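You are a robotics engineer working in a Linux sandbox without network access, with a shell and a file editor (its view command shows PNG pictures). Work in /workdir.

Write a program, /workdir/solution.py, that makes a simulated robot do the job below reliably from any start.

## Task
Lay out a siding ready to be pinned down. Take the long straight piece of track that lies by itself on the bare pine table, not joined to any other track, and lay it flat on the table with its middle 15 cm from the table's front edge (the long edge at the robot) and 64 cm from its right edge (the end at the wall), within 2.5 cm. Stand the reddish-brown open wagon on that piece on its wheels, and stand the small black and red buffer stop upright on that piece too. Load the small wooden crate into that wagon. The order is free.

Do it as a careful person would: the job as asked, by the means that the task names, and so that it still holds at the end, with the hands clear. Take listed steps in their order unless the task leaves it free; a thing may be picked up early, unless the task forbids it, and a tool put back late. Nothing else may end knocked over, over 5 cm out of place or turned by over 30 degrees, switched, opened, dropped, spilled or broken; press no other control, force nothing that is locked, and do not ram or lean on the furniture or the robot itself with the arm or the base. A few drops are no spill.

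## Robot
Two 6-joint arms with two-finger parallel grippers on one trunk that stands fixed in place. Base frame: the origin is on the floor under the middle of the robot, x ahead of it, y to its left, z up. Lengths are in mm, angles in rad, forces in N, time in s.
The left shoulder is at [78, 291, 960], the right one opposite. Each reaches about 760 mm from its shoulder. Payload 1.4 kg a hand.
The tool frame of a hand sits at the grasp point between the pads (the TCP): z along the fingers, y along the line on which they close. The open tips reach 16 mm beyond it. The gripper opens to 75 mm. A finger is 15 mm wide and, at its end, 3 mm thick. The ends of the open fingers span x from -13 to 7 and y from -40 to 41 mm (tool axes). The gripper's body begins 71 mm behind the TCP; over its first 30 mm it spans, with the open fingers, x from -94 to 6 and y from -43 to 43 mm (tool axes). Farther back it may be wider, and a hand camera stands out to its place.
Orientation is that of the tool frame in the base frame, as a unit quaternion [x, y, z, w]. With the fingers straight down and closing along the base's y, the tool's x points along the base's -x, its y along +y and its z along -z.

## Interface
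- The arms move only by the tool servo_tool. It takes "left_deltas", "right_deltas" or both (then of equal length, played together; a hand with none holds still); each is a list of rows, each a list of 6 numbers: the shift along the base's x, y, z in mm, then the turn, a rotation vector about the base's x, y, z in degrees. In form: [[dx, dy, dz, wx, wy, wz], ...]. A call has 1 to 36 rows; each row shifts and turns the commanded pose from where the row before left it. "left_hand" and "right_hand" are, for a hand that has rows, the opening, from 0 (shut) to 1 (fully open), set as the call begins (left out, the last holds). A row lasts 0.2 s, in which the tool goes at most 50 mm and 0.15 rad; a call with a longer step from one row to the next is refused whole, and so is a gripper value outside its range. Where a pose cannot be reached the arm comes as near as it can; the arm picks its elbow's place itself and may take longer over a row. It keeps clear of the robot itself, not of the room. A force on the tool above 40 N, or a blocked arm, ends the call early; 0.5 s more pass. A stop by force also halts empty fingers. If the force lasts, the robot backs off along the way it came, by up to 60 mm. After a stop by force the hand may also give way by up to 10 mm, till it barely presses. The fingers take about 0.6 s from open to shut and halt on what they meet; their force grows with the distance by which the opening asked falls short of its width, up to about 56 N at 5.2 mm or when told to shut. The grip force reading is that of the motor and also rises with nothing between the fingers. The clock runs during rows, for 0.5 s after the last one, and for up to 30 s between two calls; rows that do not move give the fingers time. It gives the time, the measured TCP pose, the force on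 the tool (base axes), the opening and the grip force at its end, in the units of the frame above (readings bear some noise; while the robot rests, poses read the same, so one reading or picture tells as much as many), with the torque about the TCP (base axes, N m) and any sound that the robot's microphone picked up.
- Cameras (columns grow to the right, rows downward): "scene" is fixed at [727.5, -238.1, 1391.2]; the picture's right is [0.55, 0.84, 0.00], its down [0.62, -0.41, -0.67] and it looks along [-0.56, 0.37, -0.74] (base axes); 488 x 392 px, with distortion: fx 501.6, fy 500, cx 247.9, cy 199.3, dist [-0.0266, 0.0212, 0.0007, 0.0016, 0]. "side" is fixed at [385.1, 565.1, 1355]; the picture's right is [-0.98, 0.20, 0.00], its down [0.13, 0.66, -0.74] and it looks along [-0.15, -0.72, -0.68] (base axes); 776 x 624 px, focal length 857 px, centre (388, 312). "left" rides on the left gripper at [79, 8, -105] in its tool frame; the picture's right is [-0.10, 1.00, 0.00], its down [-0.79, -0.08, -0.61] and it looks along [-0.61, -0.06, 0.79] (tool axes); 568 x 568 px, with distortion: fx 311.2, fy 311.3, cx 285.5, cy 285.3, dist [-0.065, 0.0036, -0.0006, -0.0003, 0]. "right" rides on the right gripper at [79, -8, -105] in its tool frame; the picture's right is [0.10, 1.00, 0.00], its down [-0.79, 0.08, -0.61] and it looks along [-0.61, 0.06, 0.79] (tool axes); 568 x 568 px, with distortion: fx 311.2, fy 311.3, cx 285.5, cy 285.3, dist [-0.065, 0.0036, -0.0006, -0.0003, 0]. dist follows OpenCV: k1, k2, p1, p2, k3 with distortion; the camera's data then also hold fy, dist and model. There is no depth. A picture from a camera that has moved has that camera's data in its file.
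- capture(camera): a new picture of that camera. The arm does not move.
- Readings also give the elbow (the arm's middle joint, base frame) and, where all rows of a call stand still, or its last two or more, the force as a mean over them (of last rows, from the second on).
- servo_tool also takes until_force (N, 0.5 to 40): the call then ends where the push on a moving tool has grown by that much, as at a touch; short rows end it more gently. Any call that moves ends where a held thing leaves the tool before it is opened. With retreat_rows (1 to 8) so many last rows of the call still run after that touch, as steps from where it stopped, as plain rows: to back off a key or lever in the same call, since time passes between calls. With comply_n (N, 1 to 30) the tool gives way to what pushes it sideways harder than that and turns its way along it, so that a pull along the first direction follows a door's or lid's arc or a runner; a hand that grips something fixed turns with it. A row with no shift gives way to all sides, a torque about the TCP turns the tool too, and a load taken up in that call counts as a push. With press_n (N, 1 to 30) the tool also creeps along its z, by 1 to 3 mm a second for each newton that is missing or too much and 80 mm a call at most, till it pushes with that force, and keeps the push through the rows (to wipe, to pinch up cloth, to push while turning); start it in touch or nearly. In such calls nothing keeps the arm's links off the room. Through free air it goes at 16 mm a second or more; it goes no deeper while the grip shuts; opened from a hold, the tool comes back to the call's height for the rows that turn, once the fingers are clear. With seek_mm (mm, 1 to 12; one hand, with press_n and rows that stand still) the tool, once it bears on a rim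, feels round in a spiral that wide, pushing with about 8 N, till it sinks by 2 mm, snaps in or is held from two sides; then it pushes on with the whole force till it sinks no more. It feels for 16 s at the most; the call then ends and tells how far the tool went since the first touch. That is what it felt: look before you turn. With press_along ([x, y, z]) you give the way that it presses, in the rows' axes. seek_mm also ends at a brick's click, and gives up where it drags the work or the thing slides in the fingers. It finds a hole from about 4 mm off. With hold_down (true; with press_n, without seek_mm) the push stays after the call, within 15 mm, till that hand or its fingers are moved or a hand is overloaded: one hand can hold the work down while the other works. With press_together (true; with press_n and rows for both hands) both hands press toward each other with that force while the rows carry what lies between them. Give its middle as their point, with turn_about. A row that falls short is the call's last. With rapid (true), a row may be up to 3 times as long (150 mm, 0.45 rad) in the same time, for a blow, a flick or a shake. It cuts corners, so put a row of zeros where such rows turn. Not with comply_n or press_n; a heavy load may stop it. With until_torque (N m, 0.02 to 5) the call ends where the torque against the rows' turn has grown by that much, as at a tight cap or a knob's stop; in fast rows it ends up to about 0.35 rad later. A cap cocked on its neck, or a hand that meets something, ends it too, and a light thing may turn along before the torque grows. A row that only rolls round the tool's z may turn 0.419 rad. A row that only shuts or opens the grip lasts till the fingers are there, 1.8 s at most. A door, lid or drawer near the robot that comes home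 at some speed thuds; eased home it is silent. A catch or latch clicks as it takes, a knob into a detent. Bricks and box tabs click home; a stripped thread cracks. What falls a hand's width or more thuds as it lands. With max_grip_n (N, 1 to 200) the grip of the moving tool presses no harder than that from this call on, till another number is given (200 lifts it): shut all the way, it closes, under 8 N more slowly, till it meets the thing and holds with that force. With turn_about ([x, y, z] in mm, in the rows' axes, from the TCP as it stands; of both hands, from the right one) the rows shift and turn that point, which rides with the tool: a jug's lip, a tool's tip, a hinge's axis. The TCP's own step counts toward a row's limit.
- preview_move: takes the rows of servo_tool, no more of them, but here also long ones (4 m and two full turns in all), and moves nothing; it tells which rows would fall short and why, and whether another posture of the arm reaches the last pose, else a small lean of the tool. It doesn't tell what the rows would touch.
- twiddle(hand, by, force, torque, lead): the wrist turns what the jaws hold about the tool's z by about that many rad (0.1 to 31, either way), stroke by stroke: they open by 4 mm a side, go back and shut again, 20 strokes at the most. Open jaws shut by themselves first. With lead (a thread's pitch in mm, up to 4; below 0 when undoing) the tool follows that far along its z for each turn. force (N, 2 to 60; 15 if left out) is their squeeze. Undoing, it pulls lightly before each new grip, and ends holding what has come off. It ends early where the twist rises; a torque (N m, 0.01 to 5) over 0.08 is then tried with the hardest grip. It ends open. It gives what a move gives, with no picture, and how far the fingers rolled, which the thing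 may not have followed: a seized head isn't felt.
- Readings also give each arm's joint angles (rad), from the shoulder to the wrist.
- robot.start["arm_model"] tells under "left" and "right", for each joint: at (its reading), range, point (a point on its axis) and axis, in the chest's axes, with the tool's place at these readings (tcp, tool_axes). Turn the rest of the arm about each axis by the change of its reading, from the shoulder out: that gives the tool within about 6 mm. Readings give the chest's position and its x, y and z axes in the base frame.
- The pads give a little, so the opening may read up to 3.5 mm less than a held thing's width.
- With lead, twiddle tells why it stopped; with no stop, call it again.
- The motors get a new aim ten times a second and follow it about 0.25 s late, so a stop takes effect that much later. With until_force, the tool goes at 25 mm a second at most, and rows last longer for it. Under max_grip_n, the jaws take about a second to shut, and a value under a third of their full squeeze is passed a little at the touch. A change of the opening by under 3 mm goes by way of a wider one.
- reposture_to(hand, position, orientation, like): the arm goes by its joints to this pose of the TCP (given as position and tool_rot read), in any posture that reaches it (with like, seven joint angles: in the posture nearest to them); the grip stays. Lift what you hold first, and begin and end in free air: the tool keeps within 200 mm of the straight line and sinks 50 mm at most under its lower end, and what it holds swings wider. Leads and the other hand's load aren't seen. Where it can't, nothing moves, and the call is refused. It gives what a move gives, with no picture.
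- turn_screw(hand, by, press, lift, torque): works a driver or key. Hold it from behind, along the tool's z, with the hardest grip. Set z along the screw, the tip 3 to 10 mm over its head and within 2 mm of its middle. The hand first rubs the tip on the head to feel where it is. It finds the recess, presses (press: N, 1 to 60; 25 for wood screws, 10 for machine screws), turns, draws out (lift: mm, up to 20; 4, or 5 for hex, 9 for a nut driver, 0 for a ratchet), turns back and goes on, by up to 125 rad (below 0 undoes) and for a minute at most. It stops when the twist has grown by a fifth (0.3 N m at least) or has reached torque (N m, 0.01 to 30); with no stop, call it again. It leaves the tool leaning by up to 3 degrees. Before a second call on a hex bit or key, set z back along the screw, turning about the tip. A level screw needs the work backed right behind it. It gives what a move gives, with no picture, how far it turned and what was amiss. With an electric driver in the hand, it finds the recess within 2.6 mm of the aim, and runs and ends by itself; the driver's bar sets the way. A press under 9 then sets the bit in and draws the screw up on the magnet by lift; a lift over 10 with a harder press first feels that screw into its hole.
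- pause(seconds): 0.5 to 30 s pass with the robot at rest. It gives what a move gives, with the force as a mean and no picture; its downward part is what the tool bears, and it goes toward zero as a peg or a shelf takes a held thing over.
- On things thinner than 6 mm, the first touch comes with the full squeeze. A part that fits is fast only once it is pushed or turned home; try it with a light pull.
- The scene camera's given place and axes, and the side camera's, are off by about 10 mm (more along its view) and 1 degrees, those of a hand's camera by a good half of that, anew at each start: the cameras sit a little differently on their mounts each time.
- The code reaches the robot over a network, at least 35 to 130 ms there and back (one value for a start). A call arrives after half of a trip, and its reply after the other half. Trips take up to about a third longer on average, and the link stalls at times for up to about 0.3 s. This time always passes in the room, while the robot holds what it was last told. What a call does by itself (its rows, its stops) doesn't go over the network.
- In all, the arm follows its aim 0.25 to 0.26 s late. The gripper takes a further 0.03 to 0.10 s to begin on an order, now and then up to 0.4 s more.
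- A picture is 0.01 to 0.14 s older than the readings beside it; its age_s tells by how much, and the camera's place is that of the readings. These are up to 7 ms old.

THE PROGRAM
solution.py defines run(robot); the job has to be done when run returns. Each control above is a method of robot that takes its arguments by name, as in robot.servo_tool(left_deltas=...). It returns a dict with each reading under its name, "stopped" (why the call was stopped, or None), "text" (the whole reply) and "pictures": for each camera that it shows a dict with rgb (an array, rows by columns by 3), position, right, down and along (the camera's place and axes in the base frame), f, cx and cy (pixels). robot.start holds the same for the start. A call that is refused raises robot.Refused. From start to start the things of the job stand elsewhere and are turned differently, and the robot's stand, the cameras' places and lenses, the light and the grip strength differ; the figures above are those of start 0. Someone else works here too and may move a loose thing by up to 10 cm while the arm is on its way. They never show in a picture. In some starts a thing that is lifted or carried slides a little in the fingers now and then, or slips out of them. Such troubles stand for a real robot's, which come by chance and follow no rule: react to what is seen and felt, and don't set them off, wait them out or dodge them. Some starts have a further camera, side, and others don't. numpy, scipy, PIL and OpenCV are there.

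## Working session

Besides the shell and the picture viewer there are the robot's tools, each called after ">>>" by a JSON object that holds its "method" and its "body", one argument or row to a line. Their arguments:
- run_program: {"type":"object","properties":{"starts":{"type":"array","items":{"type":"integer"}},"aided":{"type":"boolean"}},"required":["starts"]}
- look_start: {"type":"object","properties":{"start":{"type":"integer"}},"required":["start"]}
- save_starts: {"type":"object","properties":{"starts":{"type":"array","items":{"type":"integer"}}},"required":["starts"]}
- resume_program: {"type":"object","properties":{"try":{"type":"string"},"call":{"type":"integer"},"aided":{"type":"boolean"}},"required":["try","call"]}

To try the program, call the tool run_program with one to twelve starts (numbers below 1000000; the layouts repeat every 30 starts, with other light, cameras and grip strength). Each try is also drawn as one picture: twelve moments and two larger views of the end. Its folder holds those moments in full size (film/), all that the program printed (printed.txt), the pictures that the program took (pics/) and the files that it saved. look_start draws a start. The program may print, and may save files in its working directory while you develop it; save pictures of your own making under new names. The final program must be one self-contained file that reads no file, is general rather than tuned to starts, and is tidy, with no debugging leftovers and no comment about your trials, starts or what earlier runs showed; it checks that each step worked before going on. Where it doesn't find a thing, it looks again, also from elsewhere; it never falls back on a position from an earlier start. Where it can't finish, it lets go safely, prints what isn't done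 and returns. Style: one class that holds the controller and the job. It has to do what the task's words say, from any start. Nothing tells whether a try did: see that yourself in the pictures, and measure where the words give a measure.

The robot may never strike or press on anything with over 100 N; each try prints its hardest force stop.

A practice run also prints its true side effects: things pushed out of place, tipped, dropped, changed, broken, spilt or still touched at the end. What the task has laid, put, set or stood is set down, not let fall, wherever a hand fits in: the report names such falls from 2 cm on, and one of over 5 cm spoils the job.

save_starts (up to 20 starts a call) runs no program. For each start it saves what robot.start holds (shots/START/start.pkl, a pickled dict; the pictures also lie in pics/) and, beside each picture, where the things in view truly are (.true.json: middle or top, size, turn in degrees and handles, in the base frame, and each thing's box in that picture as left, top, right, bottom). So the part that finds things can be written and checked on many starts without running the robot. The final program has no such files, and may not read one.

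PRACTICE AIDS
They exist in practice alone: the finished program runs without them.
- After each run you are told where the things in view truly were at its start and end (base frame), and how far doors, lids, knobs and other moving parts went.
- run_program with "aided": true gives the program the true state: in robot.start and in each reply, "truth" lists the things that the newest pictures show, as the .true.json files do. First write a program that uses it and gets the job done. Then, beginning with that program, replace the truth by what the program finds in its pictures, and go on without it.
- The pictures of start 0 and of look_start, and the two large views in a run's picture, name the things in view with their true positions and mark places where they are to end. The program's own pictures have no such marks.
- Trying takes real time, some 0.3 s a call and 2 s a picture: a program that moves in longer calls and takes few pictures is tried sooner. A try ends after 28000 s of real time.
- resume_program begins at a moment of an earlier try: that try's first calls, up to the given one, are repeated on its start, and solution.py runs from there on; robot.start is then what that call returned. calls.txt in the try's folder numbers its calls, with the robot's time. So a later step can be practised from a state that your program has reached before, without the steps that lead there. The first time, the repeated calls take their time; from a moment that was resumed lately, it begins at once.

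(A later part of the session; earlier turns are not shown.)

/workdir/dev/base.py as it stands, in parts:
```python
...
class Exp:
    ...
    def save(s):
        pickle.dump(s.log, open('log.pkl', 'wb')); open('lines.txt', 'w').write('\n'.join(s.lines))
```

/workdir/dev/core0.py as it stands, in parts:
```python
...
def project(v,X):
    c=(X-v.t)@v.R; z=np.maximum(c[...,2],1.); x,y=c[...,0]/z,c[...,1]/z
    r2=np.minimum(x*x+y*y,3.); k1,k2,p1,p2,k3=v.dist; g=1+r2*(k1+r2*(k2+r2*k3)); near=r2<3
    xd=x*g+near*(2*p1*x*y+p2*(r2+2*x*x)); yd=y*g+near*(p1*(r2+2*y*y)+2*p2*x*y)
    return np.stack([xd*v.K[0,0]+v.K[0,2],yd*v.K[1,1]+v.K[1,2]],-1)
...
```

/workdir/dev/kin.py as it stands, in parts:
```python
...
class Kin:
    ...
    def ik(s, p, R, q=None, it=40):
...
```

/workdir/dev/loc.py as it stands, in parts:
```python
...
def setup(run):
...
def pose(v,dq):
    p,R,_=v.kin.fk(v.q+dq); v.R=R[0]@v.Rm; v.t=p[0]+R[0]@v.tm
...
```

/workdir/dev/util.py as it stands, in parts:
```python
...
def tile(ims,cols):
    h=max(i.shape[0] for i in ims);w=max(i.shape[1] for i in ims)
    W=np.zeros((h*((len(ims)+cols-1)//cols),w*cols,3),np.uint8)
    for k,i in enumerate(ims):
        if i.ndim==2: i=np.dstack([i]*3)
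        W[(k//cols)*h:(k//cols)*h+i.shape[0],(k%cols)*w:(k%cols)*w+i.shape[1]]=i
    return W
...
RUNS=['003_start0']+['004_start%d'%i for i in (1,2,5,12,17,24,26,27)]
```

View /workdir/m.png

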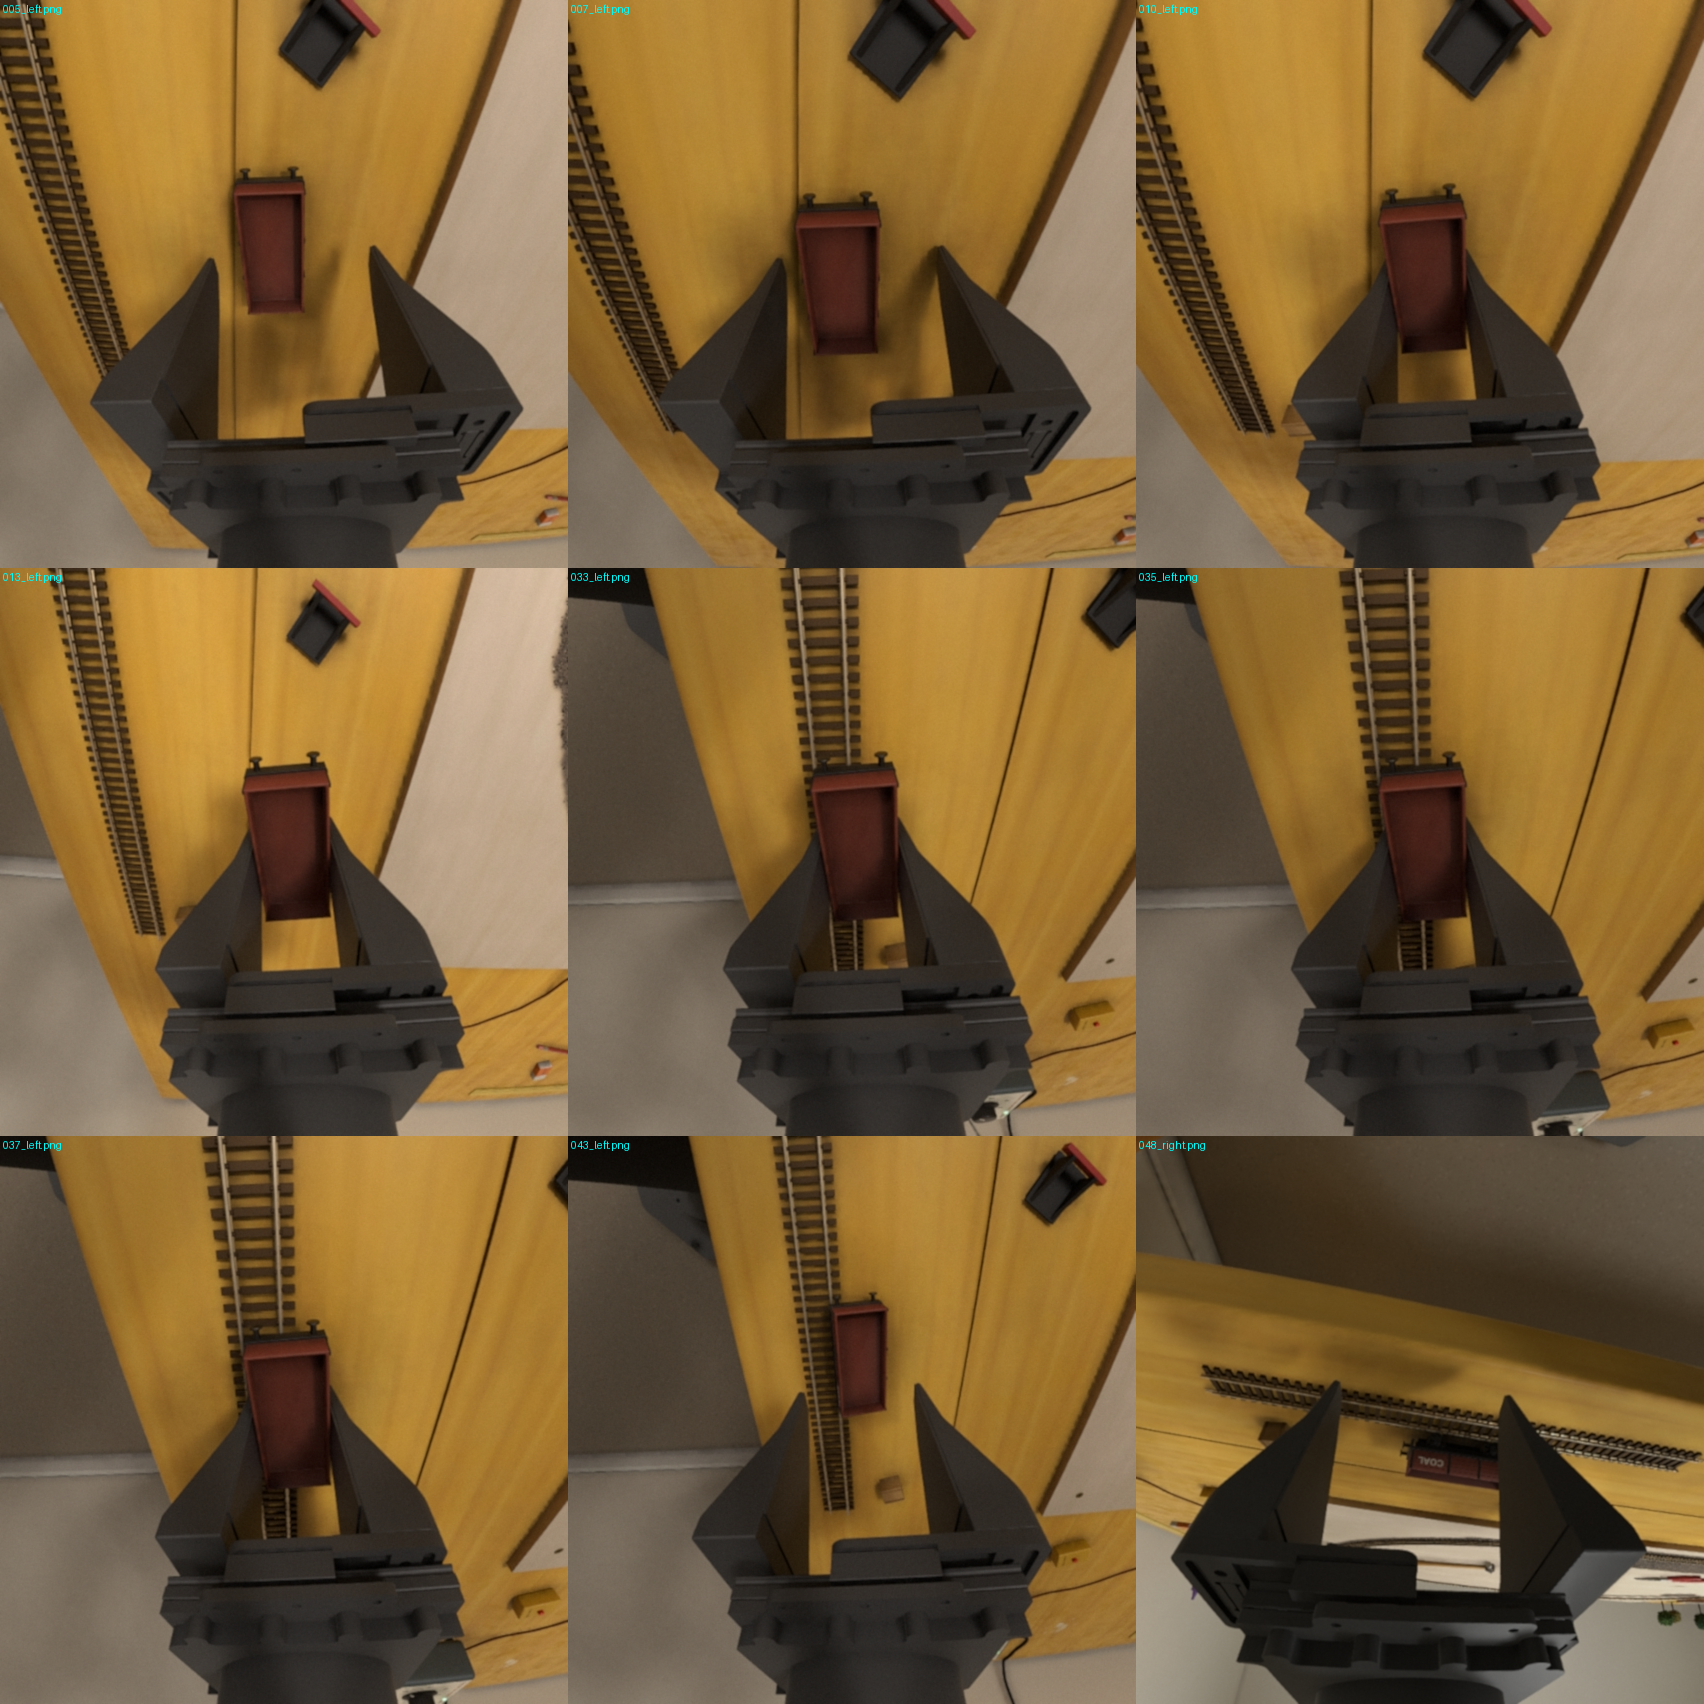

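```bash
cd /workdir/dev; cat > fr.py <<'E'
from core0 import *
np.set_printoptions(suppress=True,linewidth=200,precision=2)
rows=[]
for run in RUNS+['005_start0']:
    L=pickle.load(open(f'/workdir/runs/{run}/log.pkl','rb')); st=L[0][2]
    K={h:Kin(st,h) for h in('left','right')}; prev={h:K[h].q0 for h in K}
    for l in L:
        if l[0]!='servo': continue
        h,(p,R),kw=l[1]; q=np.array(l[2][h+'_joint angles'])[K[h].J]
        qc,e=K[h].ik(p,R,q,20)
        if e[0]<.5: rows.append((run,h,q,q-prev[h],q-qc[0],p))
        prev[h]=q
for j in range(6):
    for run in RUNS[:5]:
      out=''
      for h in('left','right'):
        d=np.degrees([r[3][j] for r in rows if r[0]==run and r[1]==h]); e=np.degrees([r[4][j] for r in rows if r[0]==run and r[1]==h])
        if len(d)==0: continue
        a=e[d>2];b=e[d<-2]
        if len(a) and len(b): out+=f' {h[0]} +: {np.median(a):5.2f} ({a.std():.2f}) -: {np.median(b):5.2f} ({b.std():.2f})'
      print(j,run[4:].ljust(8),out)
for r in [r for r in rows if r[0]==RUNS[0]][8:40]: print(r[1][0],r[5].round(0),np.degrees(r[3]),np.degrees(r[4]))
E
python3 fr.py
```

```text
0 start0    l +: -0.23 (0.06) -:  0.10 (0.10)
0 start1    l +: -0.03 (0.08) -:  0.06 (0.08) r +: -0.26 (0.06) -:  0.17 (0.13)
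0 start2    l +: -0.24 (0.10) -:  0.14 (0.21) r +: -0.09 (0.06) -:  0.35 (0.16)
0 start5    l +: -0.08 (0.18) -:  0.34 (0.25) r +: -0.17 (0.13) -:  0.13 (0.37)
0 start12   l +: -0.20 (0.17) -:  0.15 (0.10) r +: -0.07 (0.10) -:  0.27 (0.08)
1 start0    l +: -0.50 (0.15) -:  0.75 (0.09)
1 start1    l +: -0.48 (0.26) -:  0.77 (0.30) r +: -0.61 (0.29) -:  0.98 (0.29)
1 start2    l +: -0.66 (0.15) -:  0.53 (0.25) r +: -0.47 (0.11) -:  0.39 (0.59)
1 start5    l +: -0.34 (0.65) -:  0.47 (0.54) r +: -0.51 (0.43) -:  0.57 (0.28)
1 start12   l +: -0.61 (0.61) -:  0.60 (0.19) r +: -0.70 (0.17) -:  0.61 (0.18)
2 start0    l +: -0.49 (0.17) -:  0.14 (0.14) r +: 14.54 (0.00) -:  0.26 (0.00)
2 start1    l +: -0.51 (0.27) -:  0.27 (0.30) r +: -0.46 (0.49) -:  0.55 (0.52)
2 start2    l +: -0.55 (0.34) -: -0.43 (0.37) r +: -0.42 (0.31) -:  0.43 (0.43)
2 start5    l +: -0.27 (0.61) -: -0.31 (1.41) r +:  0.13 (0.49) -:  0.38 (0.84)
2 start12   l +: -0.32 (0.22) -:  0.30 (1.26) r +: -0.34 (0.58) -:  0.25 (0.16)
3 start0    l +: -0.18 (0.07) -:  0.56 (0.16)
3 start1    l +: -0.18 (0.11) -:  0.36 (0.23) r +: -0.33 (0.44) -:  0.37 (0.43)
3 start2    l +:  0.05 (0.15) -:  0.75 (0.29) r +: -0.11 (0.26) -:  0.46 (0.08)
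3 start5    l +: -0.21 (0.53) -:  0.29 (0.39) r +: -0.58 (0.34) -: -0.03 (0.41)
3 start12   l +: -0.32 (0.58) -:  0.27 (0.16) r +: -0.13 (0.19) -:  0.34 (0.35)
4 start0    l +: -0.56 (0.00) -:  0.13 (0.00)
4 start1    l +: -0.61 (0.00) -:  0.18 (0.00) r +: -0.40 (0.04) -:  0.32 (0.18)
4 start2    r +: -0.07 (0.04) -:  0.24 (0.06)
4 start5    r +: -0.41 (0.10) -:  0.44 (0.14)
4 start12   l +: -0.20 (0.07) -:  0.42 (0.23) r +: -0.27 (0.12) -:  0.05 (0.14)
5 start0    l +: -0.15 (0.12) -:  0.30 (0.20)
5 start1    l +: -0.35 (0.06) -:  0.14 (0.03) r +: -0.44 (0.08) -:  0.42 (0.11)
5 start2    l +: -0.11 (0.09) -:  0.39 (0.35) r +: -0.35 (0.16) -:  0.33 (0.18)
5 start5    l +: -0.22 (0.25) -:  0.30 (0.13) r +: -0.41 (0.21) -:  0.45 (0.33)
5 start12   l +: -0.28 (0.13) -:  0.16 (0.24) r +: -0.22 (0.08) -:  0.47 (0.15)
l [340.  29. 800.] [-0.11  0.    0.    0.    0.   -0.11] [-0.09 -0.51 -0.62  0.65  0.02  0.22]
l [341.  30. 800.] [-0.11  0.    0.    0.    0.    0.  ] [-0.07 -0.52 -0.61  0.64  0.02  0.35]
l [342.  31. 800.] [ 0.    0.    0.    0.    0.   -0.11] [ 0.06 -0.52 -0.61  0.64  0.02  0.37]
l [343.  32. 800.] [ 0.    0.    0.    0.    0.   -0.11] [ 0.19 -0.53 -0.6   0.64  0.02  0.39]
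l [343.  32. 800.] [-0.17  0.11  0.    0.    0.   -0.06] [ 0.15 -0.42 -0.59  0.63  0.02  0.46]
l [344.  33. 800.] [-0.11  0.    0.    0.    0.   -0.23] [ 0.17 -0.42 -0.58  0.63  0.02  0.36]
l [345.  34. 800.] [0. 0. 0. 0. 0. 0.] [ 0.3  -0.43 -0.57  0.62  0.02  0.5 ]
l [344.  33. 800.] [-0.11  0.    0.    0.    0.    0.  ] [ 0.05 -0.42 -0.58  0.63  0.02  0.36]
l [343.  32. 800.] [0.11 0.   0.   0.   0.   0.  ] [ 0.04 -0.42 -0.59  0.63  0.02  0.23]
l [343.  32. 800.] [0.11 0.   0.   0.   0.   0.11] [ 0.02 -0.41 -0.6   0.64  0.02  0.21]
l [342.  31. 800.] [0.06 0.   0.   0.   0.   0.  ] [-0.06 -0.41 -0.61  0.64  0.02  0.08]
l [341.  30. 800.] [0. 0. 0. 0. 0. 0.] [-0.19 -0.4  -0.61  0.64  0.02 -0.05]
l [340.  29. 800.] [0.11 0.   0.   0.   0.   0.11] [-0.21 -0.4  -0.62  0.65  0.02 -0.07]
l [340.  29. 800.] [0.11 0.11 0.   0.   0.   0.06] [-0.22 -0.28 -0.63  0.65  0.02 -0.14]
l [339.  28. 800.] [0.   0.   0.   0.   0.   0.11] [-0.36 -0.28 -0.63  0.65  0.02 -0.16]
l [338.  27. 800.] [0.11 0.   0.   0.   0.   0.11] [-0.37 -0.28 -0.64  0.65  0.02 -0.18]
l [338.  27. 800.] [0.29 0.   0.   0.   0.   0.11] [-0.22 -0.27 -0.64  0.66  0.02 -0.19]
l [420. 113. 850.] [-15.99  -0.52 -10.31  10.77   0.    -8.82] [-0.07 -0.27  0.19 -0.23  0.02  0.11]
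l [420. 113. 810.] [ 0.06  2.69  3.38 -6.42  0.11  0.  ] [-0.02 -0.5  -0.74  0.58  0.13  0.11]
l [420. 113. 810.] [-6.88 -5.56 12.95 -5.9  -0.11 82.68] [ 0.1   0.93 -0.28  0.18  0.02 -0.22]
l [363. 188. 810.] [ -4.98 -10.71  17.65  -6.99   0.11 -43.66] [ 0.15  0.68 -0.32  0.41  0.13  0.16]
l [363. 188. 795.] [-0.11  0.57  0.74 -2.81  0.    0.  ] [ 0.03 -0.62 -0.64  0.54  0.13  0.16]
l [363. 188. 795.] [  9.51  -0.69   3.5   -1.49  -0.11 -79.93] [-0.34  0.69 -0.48  0.39  0.02  0.35]
l [363. 188. 850.] [ -5.1  -11.52   1.26   0.29  -1.89  39.88] [ 0.15  0.75 -0.62  0.35 -0.11 -0.34]
l [463. -34. 850.] [ 18.79  34.21 -56.55  11.23   4.35  18.74] [-0.22 -0.63  0.1  -0.18 -0.56 -0.09]
l [463. -34. 800.] [ 0.    2.92  5.5  -8.31  0.    0.  ] [-0.22 -0.49 -0.75  0.65 -0.56 -0.09]
l [400. 100. 900.] [ -9.22 -15.7    7.56  28.71  -2.35  -8.48] [-0.05  0.74 -0.49 -0.05  0.13  0.3 ]
l [400. 100. 900.] [ 0.11  0.   -0.06  0.57  0.06  0.  ] [ 0.06  0.74 -0.55  0.52  0.19  0.3 ]
l [400. 100. 900.] [ 0.   -0.11  0.29 -0.4   0.    0.  ] [ 0.06  0.63 -0.26  0.12  0.19  0.3 ]
l [400. 100. 900.] [-0.11  0.    0.    0.11 -0.29  0.  ] [-0.05  0.63 -0.26  0.23 -0.1   0.3 ]
```

```bash
cd /workdir/dev; python3 - <<'E'
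import pickle,numpy as np
for s in range(30):
    st=pickle.load(open(f'../shots/{s}/start.pkl','rb')); p=st['pictures']
    if s<12: print(s,np.round(p['scene']['position']),np.round(p['scene']['along'],2),round(p['scene']['f']),p['scene']['rgb'].shape,'side' in p,p['left']['rgb'].shape,round(p['left']['f']),st['left_position'],st['right_position'])
print(st.keys()); print(st['arm_model']['left']); print(p['left'].keys())
print(set((pickle.load(open(f'../shots/{s}/start.pkl','rb'))['pictures']['left']['rgb'].shape) for s in range(30)))
E
```

```text
0 [ 728. -238. 1391.] [-0.56  0.37 -0.74] 502 (392, 488, 3) True (568, 568, 3) 311 [290.3, 166.6, 992.8] [271.2, -37.8, 973.1]
1 [ 899.  272. 1308.] [-0.7  -0.38 -0.6 ] 514 (392, 488, 3) True (568, 568, 3) 311 [292.4, 162.1, 1023.8] [308.8, -125.2, 995.2]
2 [ 799. -202. 1487.] [-0.49  0.31 -0.82] 483 (392, 488, 3) True (568, 568, 3) 311 [369.3, 135.8, 934.8] [307.8, -128.9, 967.6]
3 [ 775. -390. 1352.] [-0.56  0.5  -0.66] 440 (392, 488, 3) True (568, 568, 3) 311 [322.6, 90.7, 934.9] [341.1, -197.1, 934.4]
4 [ 888.   96. 1309.] [-0.81 -0.12 -0.57] 514 (392, 488, 3) True (568, 568, 3) 311 [346.4, 191.8, 956.2] [309.1, -125.4, 963.0]
5 [ 778.  196. 1434.] [-0.64 -0.24 -0.73] 514 (392, 488, 3) True (568, 568, 3) 311 [308.8, 128.7, 972.8] [304.5, -135.3, 1009.3]
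6 [ 762.  168. 1429.] [-0.64 -0.19 -0.74] 514 (392, 488, 3) True (568, 568, 3) 311 [285.1, 173.5, 1019.6] [322.7, -80.1, 934.8]
7 [1188.  393. 1420.] [-0.77 -0.39 -0.51] 514 (392, 488, 3) True (568, 568, 3) 311 [306.0, 135.0, 970.2] [351.1, -179.0, 934.7]
8 [1009. -113. 1733.] [-0.62  0.06 -0.78] 514 (392, 488, 3) True (568, 568, 3) 311 [358.2, 166.1, 935.1] [304.3, -136.7, 973.8]
9 [ 875. -114. 1393.] [-0.68  0.13 -0.72] 469 (392, 488, 3) True (568, 568, 3) 311 [260.7, 78.4, 1007.6] [366.7, -143.1, 934.8]
10 [ 726.   13. 1501.] [-0.57 -0.03 -0.82] 412 (392, 488, 3) True (568, 568, 3) 311 [300.3, 146.1, 967.5] [318.4, -97.3, 962.3]
11 [ 678.  186. 1474.] [-0.5  -0.32 -0.81] 508 (392, 488, 3) True (568, 568, 3) 311 [306.5, 131.0, 976.1] [317.0, -100.4, 960.5]
dict_keys(['stopped', 'text', 'clock', 'left_position', 'left_tool_rot', 'left_wrist_force', 'left_moment', 'left_finger_gap', 'left_gripper_force', 'left_joint angles', 'left_elbow', 'right_position', 'right_tool_rot', 'right_wrist_force', 'right_moment', 'right_finger_gap', 'right_gripper_force', 'right_joint angles', 'right_elbow', 'chest position', 'chest axes', 'pictures', 'arm_model'])
{'at': [0.44, 0.1021, 0.0, 1.5783, 1.45892, 1.57621, 0.4393], 'range': [[-2.58309, 3.01942], [-1.53589, 2.05949], [0.0, 0.0], [0.03491, 3.05433], [-1.53589, 1.53589], [0.03491, 3.10669], [-2.05949, 2.05949]], 'point': [[60.0, 300.0, -40.9], [78.1, 291.5, 0.0], [78.1, 291.5, 0.0], [102.4, 280.0, 262.6], [328.7, 173.5, 295.5], [364.6, 156.6, 221.6], [329.0, 173.6, 186.2]], 'axis': [[0.0, 0.0, -1.0], [0.426, 0.9047, 0.0], [0.0, 0.0, 0.0], [0.426, 0.9047, 0.0], [0.426, 0.9047, 0.0], [0.9047, -0.426, 0.0023], [-0.0044, -0.004, 1.0]], 'slides': [False, False, False, False, False, False, False], 'tcp': [285.6, 174.1, 55.0], 'tool_axes':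 [[-1.0, 0.0007, -0.0044], [0.0007, 1.0, 0.004], [0.0044, 0.004, -1.0]]}
dict_keys(['position', 'right', 'down', 'along', 'f', 'cx', 'cy', 'fy', 'dist', 'model', 'age_s', 'rgb'])
{(568, 568, 3)}
```

```bash
cd /workdir/dev; cat > zoom.py <<'E'
from loc import *
G,L=pickle.load(open('loc.pkl','rb')); print(G)
ALL=[]
for run in RUNS: ALL+=setup(run)
for v,l in zip(ALL,L): v.dq=l[3]; pose(v,v.dq)
pickle.dump([{k:x for k,x in vars(v).items() if k not in('maps','kin')} for v in ALL],open('views.pkl','wb'))
for name,fn in(('buffer stop','../m.png'),('model crate','../m2.png')):
    ims=[]
    for v in ALL:
        for t in v.truth:
            if t['name']==name:
                c=np.array(t['centre']); uv=project(v,c); d=np.linalg.norm(c-v.t)
                if d<230 and (uv>40).all() and (uv<520).all() and not v.block[int(uv[1]),int(uv[0])]:
                    ims.append(cv2.resize(cv2.getRectSubPix(v.rgb,(100,100),tuple(map(float,uv))),None,fx=2.4,fy=2.4,interpolation=cv2.INTER_CUBIC))
    print(len(ims)); save(fn,tile(ims[:24],6))
E
python3 zoom.py
```

```text
{'s': np.float64(165.47940138783989), 'b': np.float64(276.0662692686043), 'zb': 10, 'xb': 170, 'xr': 640, 'g': np.float64(8.854764510316384), 'zr': np.float64(5.578914726559101)}
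27
25
```

View /workdir/m.png

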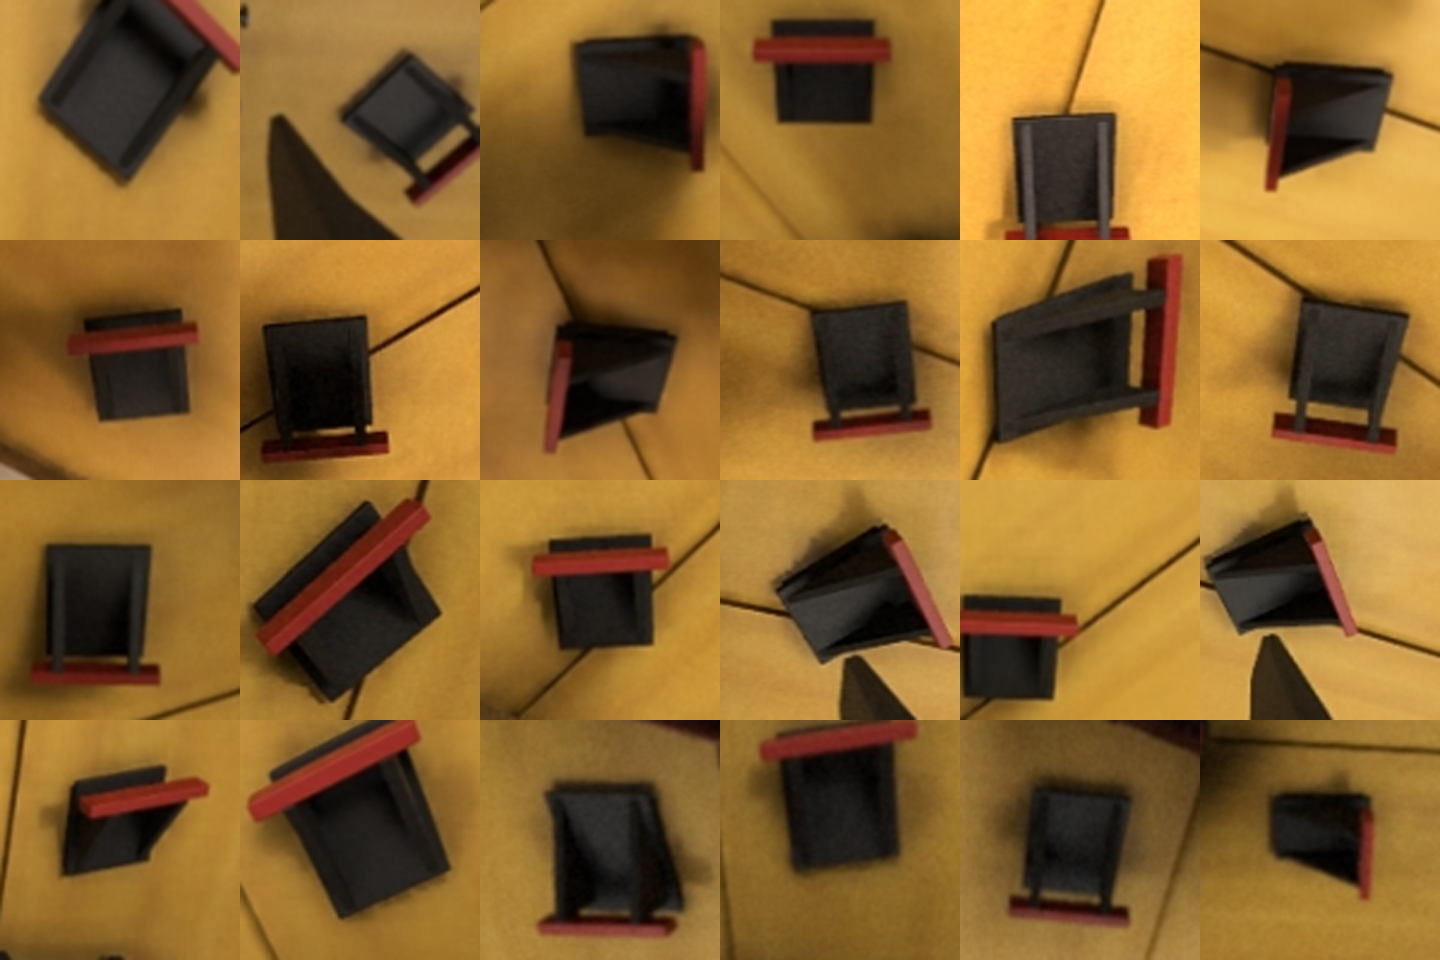

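View /workdir/m2.png

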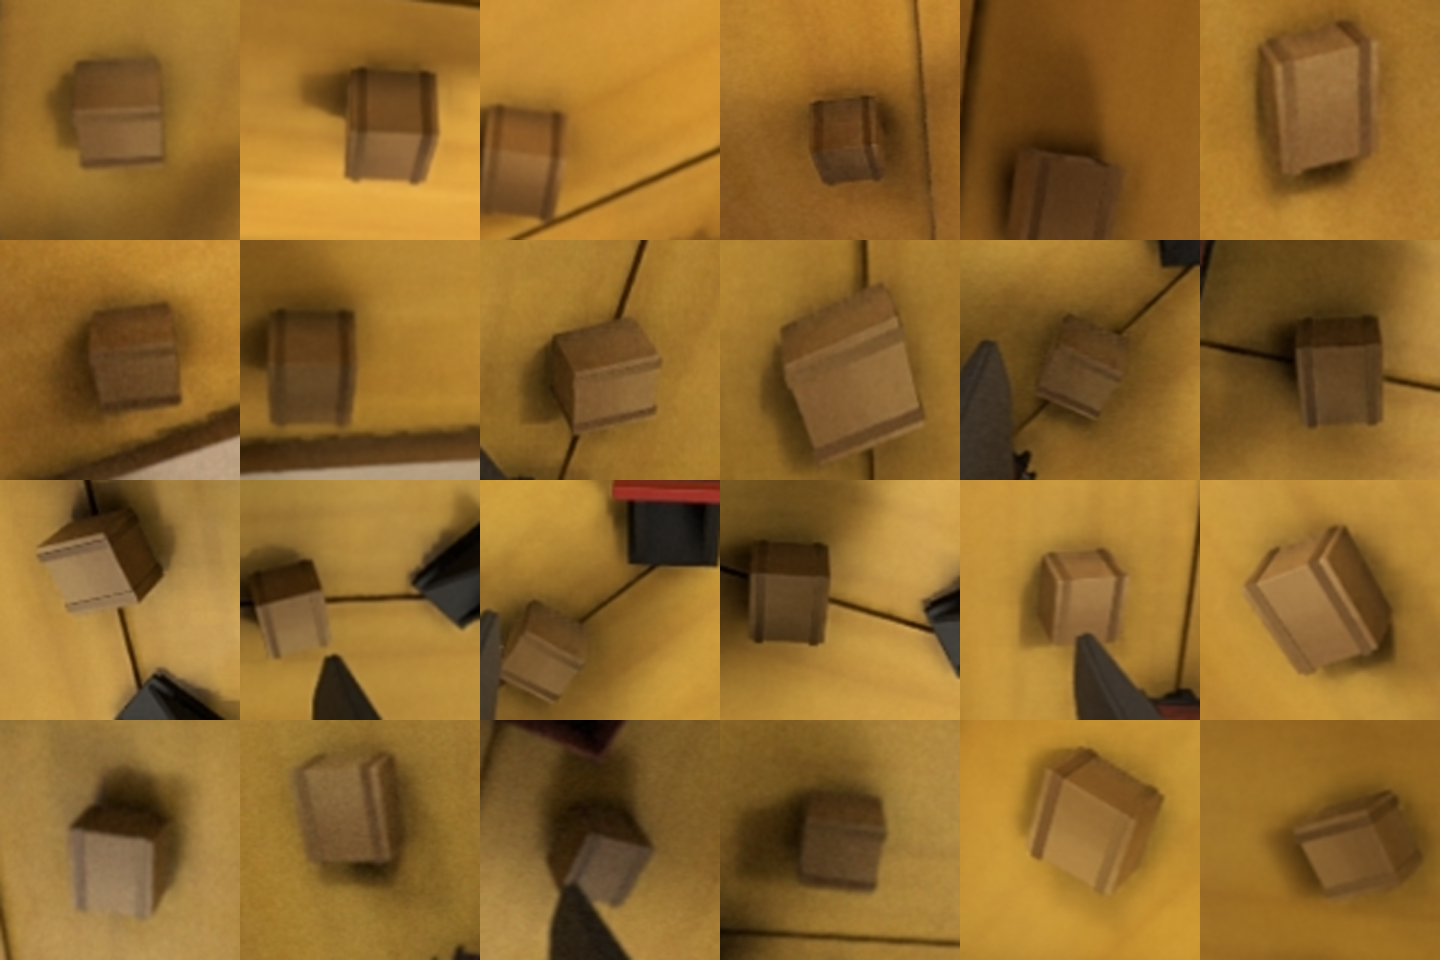

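```bash
cd /workdir/dev; cat > zoom2.py <<'E'
from core0 import *
ALL=[NS(**d) for d in pickle.load(open('views.pkl','rb'))]
ims=[]
def col(m,lo,hi): return np.dstack([np.uint8(np.clip((m-lo)/(hi-lo),0,1)*255)]*3)
n=0
for v in ALL:
    f=cv2.GaussianBlur(v.rgb.astype(np.float32),(0,0),.8)+5
    r=np.log(f[...,0]/f[...,1]); b=np.log(f[...,2]/f[...,1])
    y=(b<-.55)&(r>.1)&(r<.55)&(f[...,0]>60)
    r-=np.median(r[y]); b-=np.median(b[y])
    for t in v.truth:
        if t['name']=='model crate':
            c=np.array(t['centre']); uv=project(v,c); d=np.linalg.norm(c-v.t)
            if d<400 and (uv>40).all() and (uv<520).all() and not v.block[int(uv[1]),int(uv[0])]:
                n+=1
                if n%2: continue
                for im in (v.rgb,col(r,-.3,.3),col(b,-.3,.9),col(b+2.5*r,-.3,.9)):
                    ims.append(cv2.resize(cv2.getRectSubPix(im,(100,100),tuple(map(float,uv))),None,fx=1.3,fy=1.3,interpolation=cv2.INTER_CUBIC))
print(len(ims)); save('../m.png',tile(ims[:108],12))
E
python3 zoom2.py
```

```text
92
```

View /workdir/m.png

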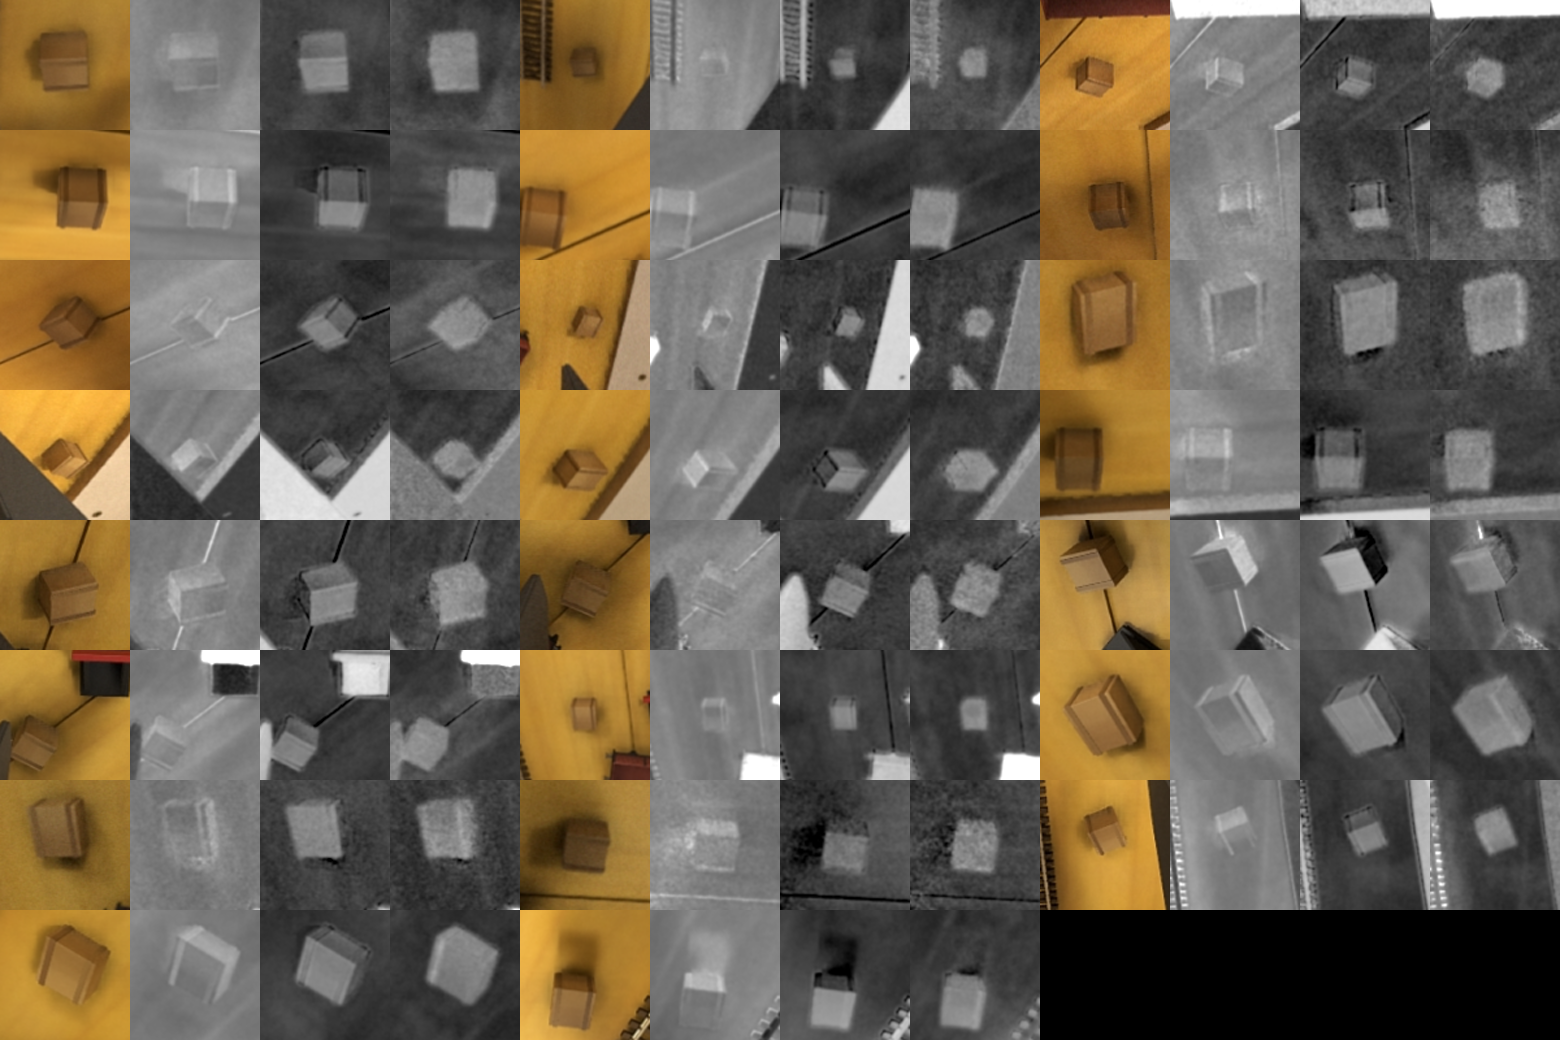

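```bash
cd /workdir/dev; python3 - <<'E'
from core0 import *
np.set_printoptions(suppress=True,linewidth=200,precision=3)
L=pickle.load(open('/workdir/runs/003_start0/log.pkl','rb')); st=L[0][2]; K=Kin(st,'left')
S=[l for l in L if l[0]=='servo' and l[1][0]=='left']
for l in S[4:22]:
    r=l[2]; q=np.array(r['left_joint angles'])[K.J]; R=Rot.from_quat(r['left_tool_rot']).as_matrix()
    qi=K.ik(r['left_position'],R,q,10)[0][0]
    print(l[1][1][0].round(1),r['left_position'],r['left_tool_rot'],np.degrees(q),np.degrees(qi-q).round(2))
p=st['pictures']['left']; print(p['position'],p['right'],p['along'])
print(S[5][2]['text'])
E
cat > cls.py <<'E'
from core0 import *
ALL=[NS(**d) for d in pickle.load(open('views.pkl','rb'))]
ims=[]
def ramp(x,a,b): return np.clip((x-a)/(b-a),0,1)
for v in ALL[5::8][:12]:
    f=cv2.GaussianBlur(v.rgb.astype(np.float32),(0,0),.8)+5
    r=np.log(f[...,0]/f[...,1]); b=np.log(f[...,2]/f[...,1])
    y=(b<-.55)&(r>.1)&(r<.55)&(f[...,0]>60)
    r-=np.median(r[y]); b-=np.median(b[y]); lev=f[...,0]/np.median(f[...,0][y]); tan=b+2.5*r
    red=ramp(tan,.9,1.3)*ramp(r,.1,.25); black=ramp(b,.35,.6)*ramp(lev,.55,.35)*ramp(r,.2,.05); cr=ramp(tan,.12,.32)*ramp(tan,1.2,.9)*ramp(r,-.2,-.1)*ramp(lev,.15,.25)
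    ims+=[v.rgb[:420],np.uint8(np.dstack([red,cr,black])*255)[:420]]
save('../m.png',cv2.resize(tile(ims,6),None,fx=.55,fy=.55,interpolation=cv2.INTER_AREA))
E
python3 cls.py
```

```text
[340.4  29.4 800. ] [342.3, 27.6, 805.5] [0.38, 0.925, -0.001, 0.004] [44.003 44.175 83.709 51.623 90.012 -0.688] [ 0.08  0.09 -0.07  0.    0.05  0.1 ]
[341.1  30.1 800. ] [342.7, 28.5, 805.3] [0.38, 0.925, -0.001, 0.004] [43.889 44.175 83.709 51.623 90.012 -0.688] [ 0.07  0.03  0.07 -0.09  0.05 -0.02]
[341.8  30.8 800. ] [343.0, 28.8, 805.2] [0.38, 0.925, -0.001, 0.004] [43.889 44.175 83.709 51.623 90.012 -0.802] [ 0.02  0.05  0.08 -0.11  0.05  0.04]
[342.5  31.5 800. ] [343.1, 29.0, 805.2] [0.38, 0.925, -0.001, 0.003] [43.889 44.175 83.709 51.623 90.012 -0.917] [-0.03  0.13 -0.06  0.05  0.    0.11]
[343.2  32.2 800. ] [343.5, 29.8, 804.6] [0.38, 0.925, -0.001, 0.002] [43.717 44.29  83.709 51.623 90.012 -0.974] [ 0.02  0.12 -0.08  0.07 -0.04  0.04]
[343.9  32.9 800. ] [344.4, 30.8, 804.9] [0.38, 0.925, -0.001, 0.002] [43.602 44.29  83.709 51.623 90.012 -1.203] [-0.05  0.08 -0.09  0.12 -0.04  0.09]
[344.7  33.7 800. ] [344.4, 30.9, 804.8] [0.38, 0.925, -0.001, 0.002] [43.602 44.29  83.709 51.623 90.012 -1.203] [-0.06  0.08 -0.05  0.09 -0.04  0.08]
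[343.9  32.9 800. ] [344.4, 31.0, 804.8] [0.38, 0.925, -0.001, 0.002] [43.487 44.29  83.709 51.623 90.012 -1.203] [ 0.05  0.06 -0.02  0.08 -0.04  0.07]
[343.2  32.2 800. ] [344.2, 30.7, 804.8] [0.38, 0.925, -0.001, 0.002] [43.602 44.29  83.709 51.623 90.012 -1.203] [-0.02  0.08 -0.05  0.09 -0.04  0.12]
[342.5  31.5 800. ] [344.1, 30.2, 804.5] [0.381, 0.925, -0.001, 0.002] [43.717 44.29  83.709 51.623 90.012 -1.089] [-0.07  0.16 -0.13  0.08 -0.04 -0.03]
[341.8  30.8 800. ] [343.7, 29.8, 804.4] [0.382, 0.924, -0.001, 0.002] [43.774 44.29  83.709 51.623 90.012 -1.089] [-0.03  0.17 -0.11  0.06 -0.04 -0.09]
[341.1  30.1 800. ] [343.2, 29.2, 804.5] [0.382, 0.924, -0.001, 0.002] [43.774 44.29  83.709 51.623 90.012 -1.089] [ 0.07  0.17 -0.14  0.09 -0.04  0.01]
[340.4  29.4 800. ] [342.9, 28.9, 804.4] [0.382, 0.924, -0.001, 0.002] [43.889 44.29  83.709 51.623 90.012 -0.974] [ 0.01  0.18 -0.13  0.07 -0.04 -0.05]
[339.7  28.7 800. ] [342.4, 28.7, 804.4] [0.382, 0.924, -0.001, 0.002] [44.003 44.404 83.709 51.623 90.012 -0.917] [-0.04  0.02 -0.05  0.03 -0.04 -0.04]
[339.  28. 800.] [342.0, 28.2, 804.2] [0.382, 0.924, -0.001, 0.002] [44.003 44.404 83.709 51.623 90.012 -0.802] [ 0.04  0.05 -0.05  0.01 -0.04 -0.07]
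[338.3  27.3 800. ] [341.5, 27.6, 804.5] [0.382, 0.924, -0.001, 0.002] [44.118 44.404 83.709 51.623 90.012 -0.688] [ 0.03  0.03 -0.1   0.07 -0.04 -0.09]
[337.6  26.6 800. ] [340.4, 26.3, 804.4] [0.382, 0.924, -0.001, 0.002] [44.404 44.404 83.709 51.623 90.012 -0.573] [-0.03  0.07 -0.14  0.07 -0.04  0.02]
[420. 113. 850.] [420.6, 113.0, 850.7] [0.324, 0.946, 0.0, 0.003] [28.419 43.889 73.396 62.395 90.012 -9.397] [ 0.04  0.    0.06 -0.09  0.04  0.04]
[ 210.3  174.1 1096.6] [0.1   0.995 0.002] [ 0.615 -0.06  -0.786]
clock: 17.7
left_position: [342.7, 28.5, 805.3]
left_tool_rot: [0.38, 0.925, -0.001, 0.004]
left_wrist_force: [-1.6, 1.2, 1.4]
left_moment: [0.01, 0.06, 0.0]
left_finger_gap: 74.9
left_gripper_force: 0.2
left_joint angles: [0.766, 0.771, 0.0, 1.461, 0.901, 1.571, -0.012]
left_elbow: [207.0, 157.9, 1148.9]
right_position: [240.6, -370.8, 998.2]
right_tool_rot: [-0.052, 0.999, -0.001, -0.003]
right_wrist_force: [2.2, -0.1, 1.2]
right_moment: [0.0, 0.07, 0.0]
right_finger_gap: 74.9
right_gripper_force: 0.0
right_joint angles: [-0.284, -0.14, 0.0, 1.885, 1.401, 1.574, -0.389]
right_elbow: [43.9, -295.1, 1221.1]
left joints allow a turn about the tool's z of: [2.094, -2.094]
chest position: [0.0, 0.1, 960.3]
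chest axes: [[1.0, 0.0, 0.0], [0.0, 1.0, 0.0], [0.0, 0.0, 1.0]]
```

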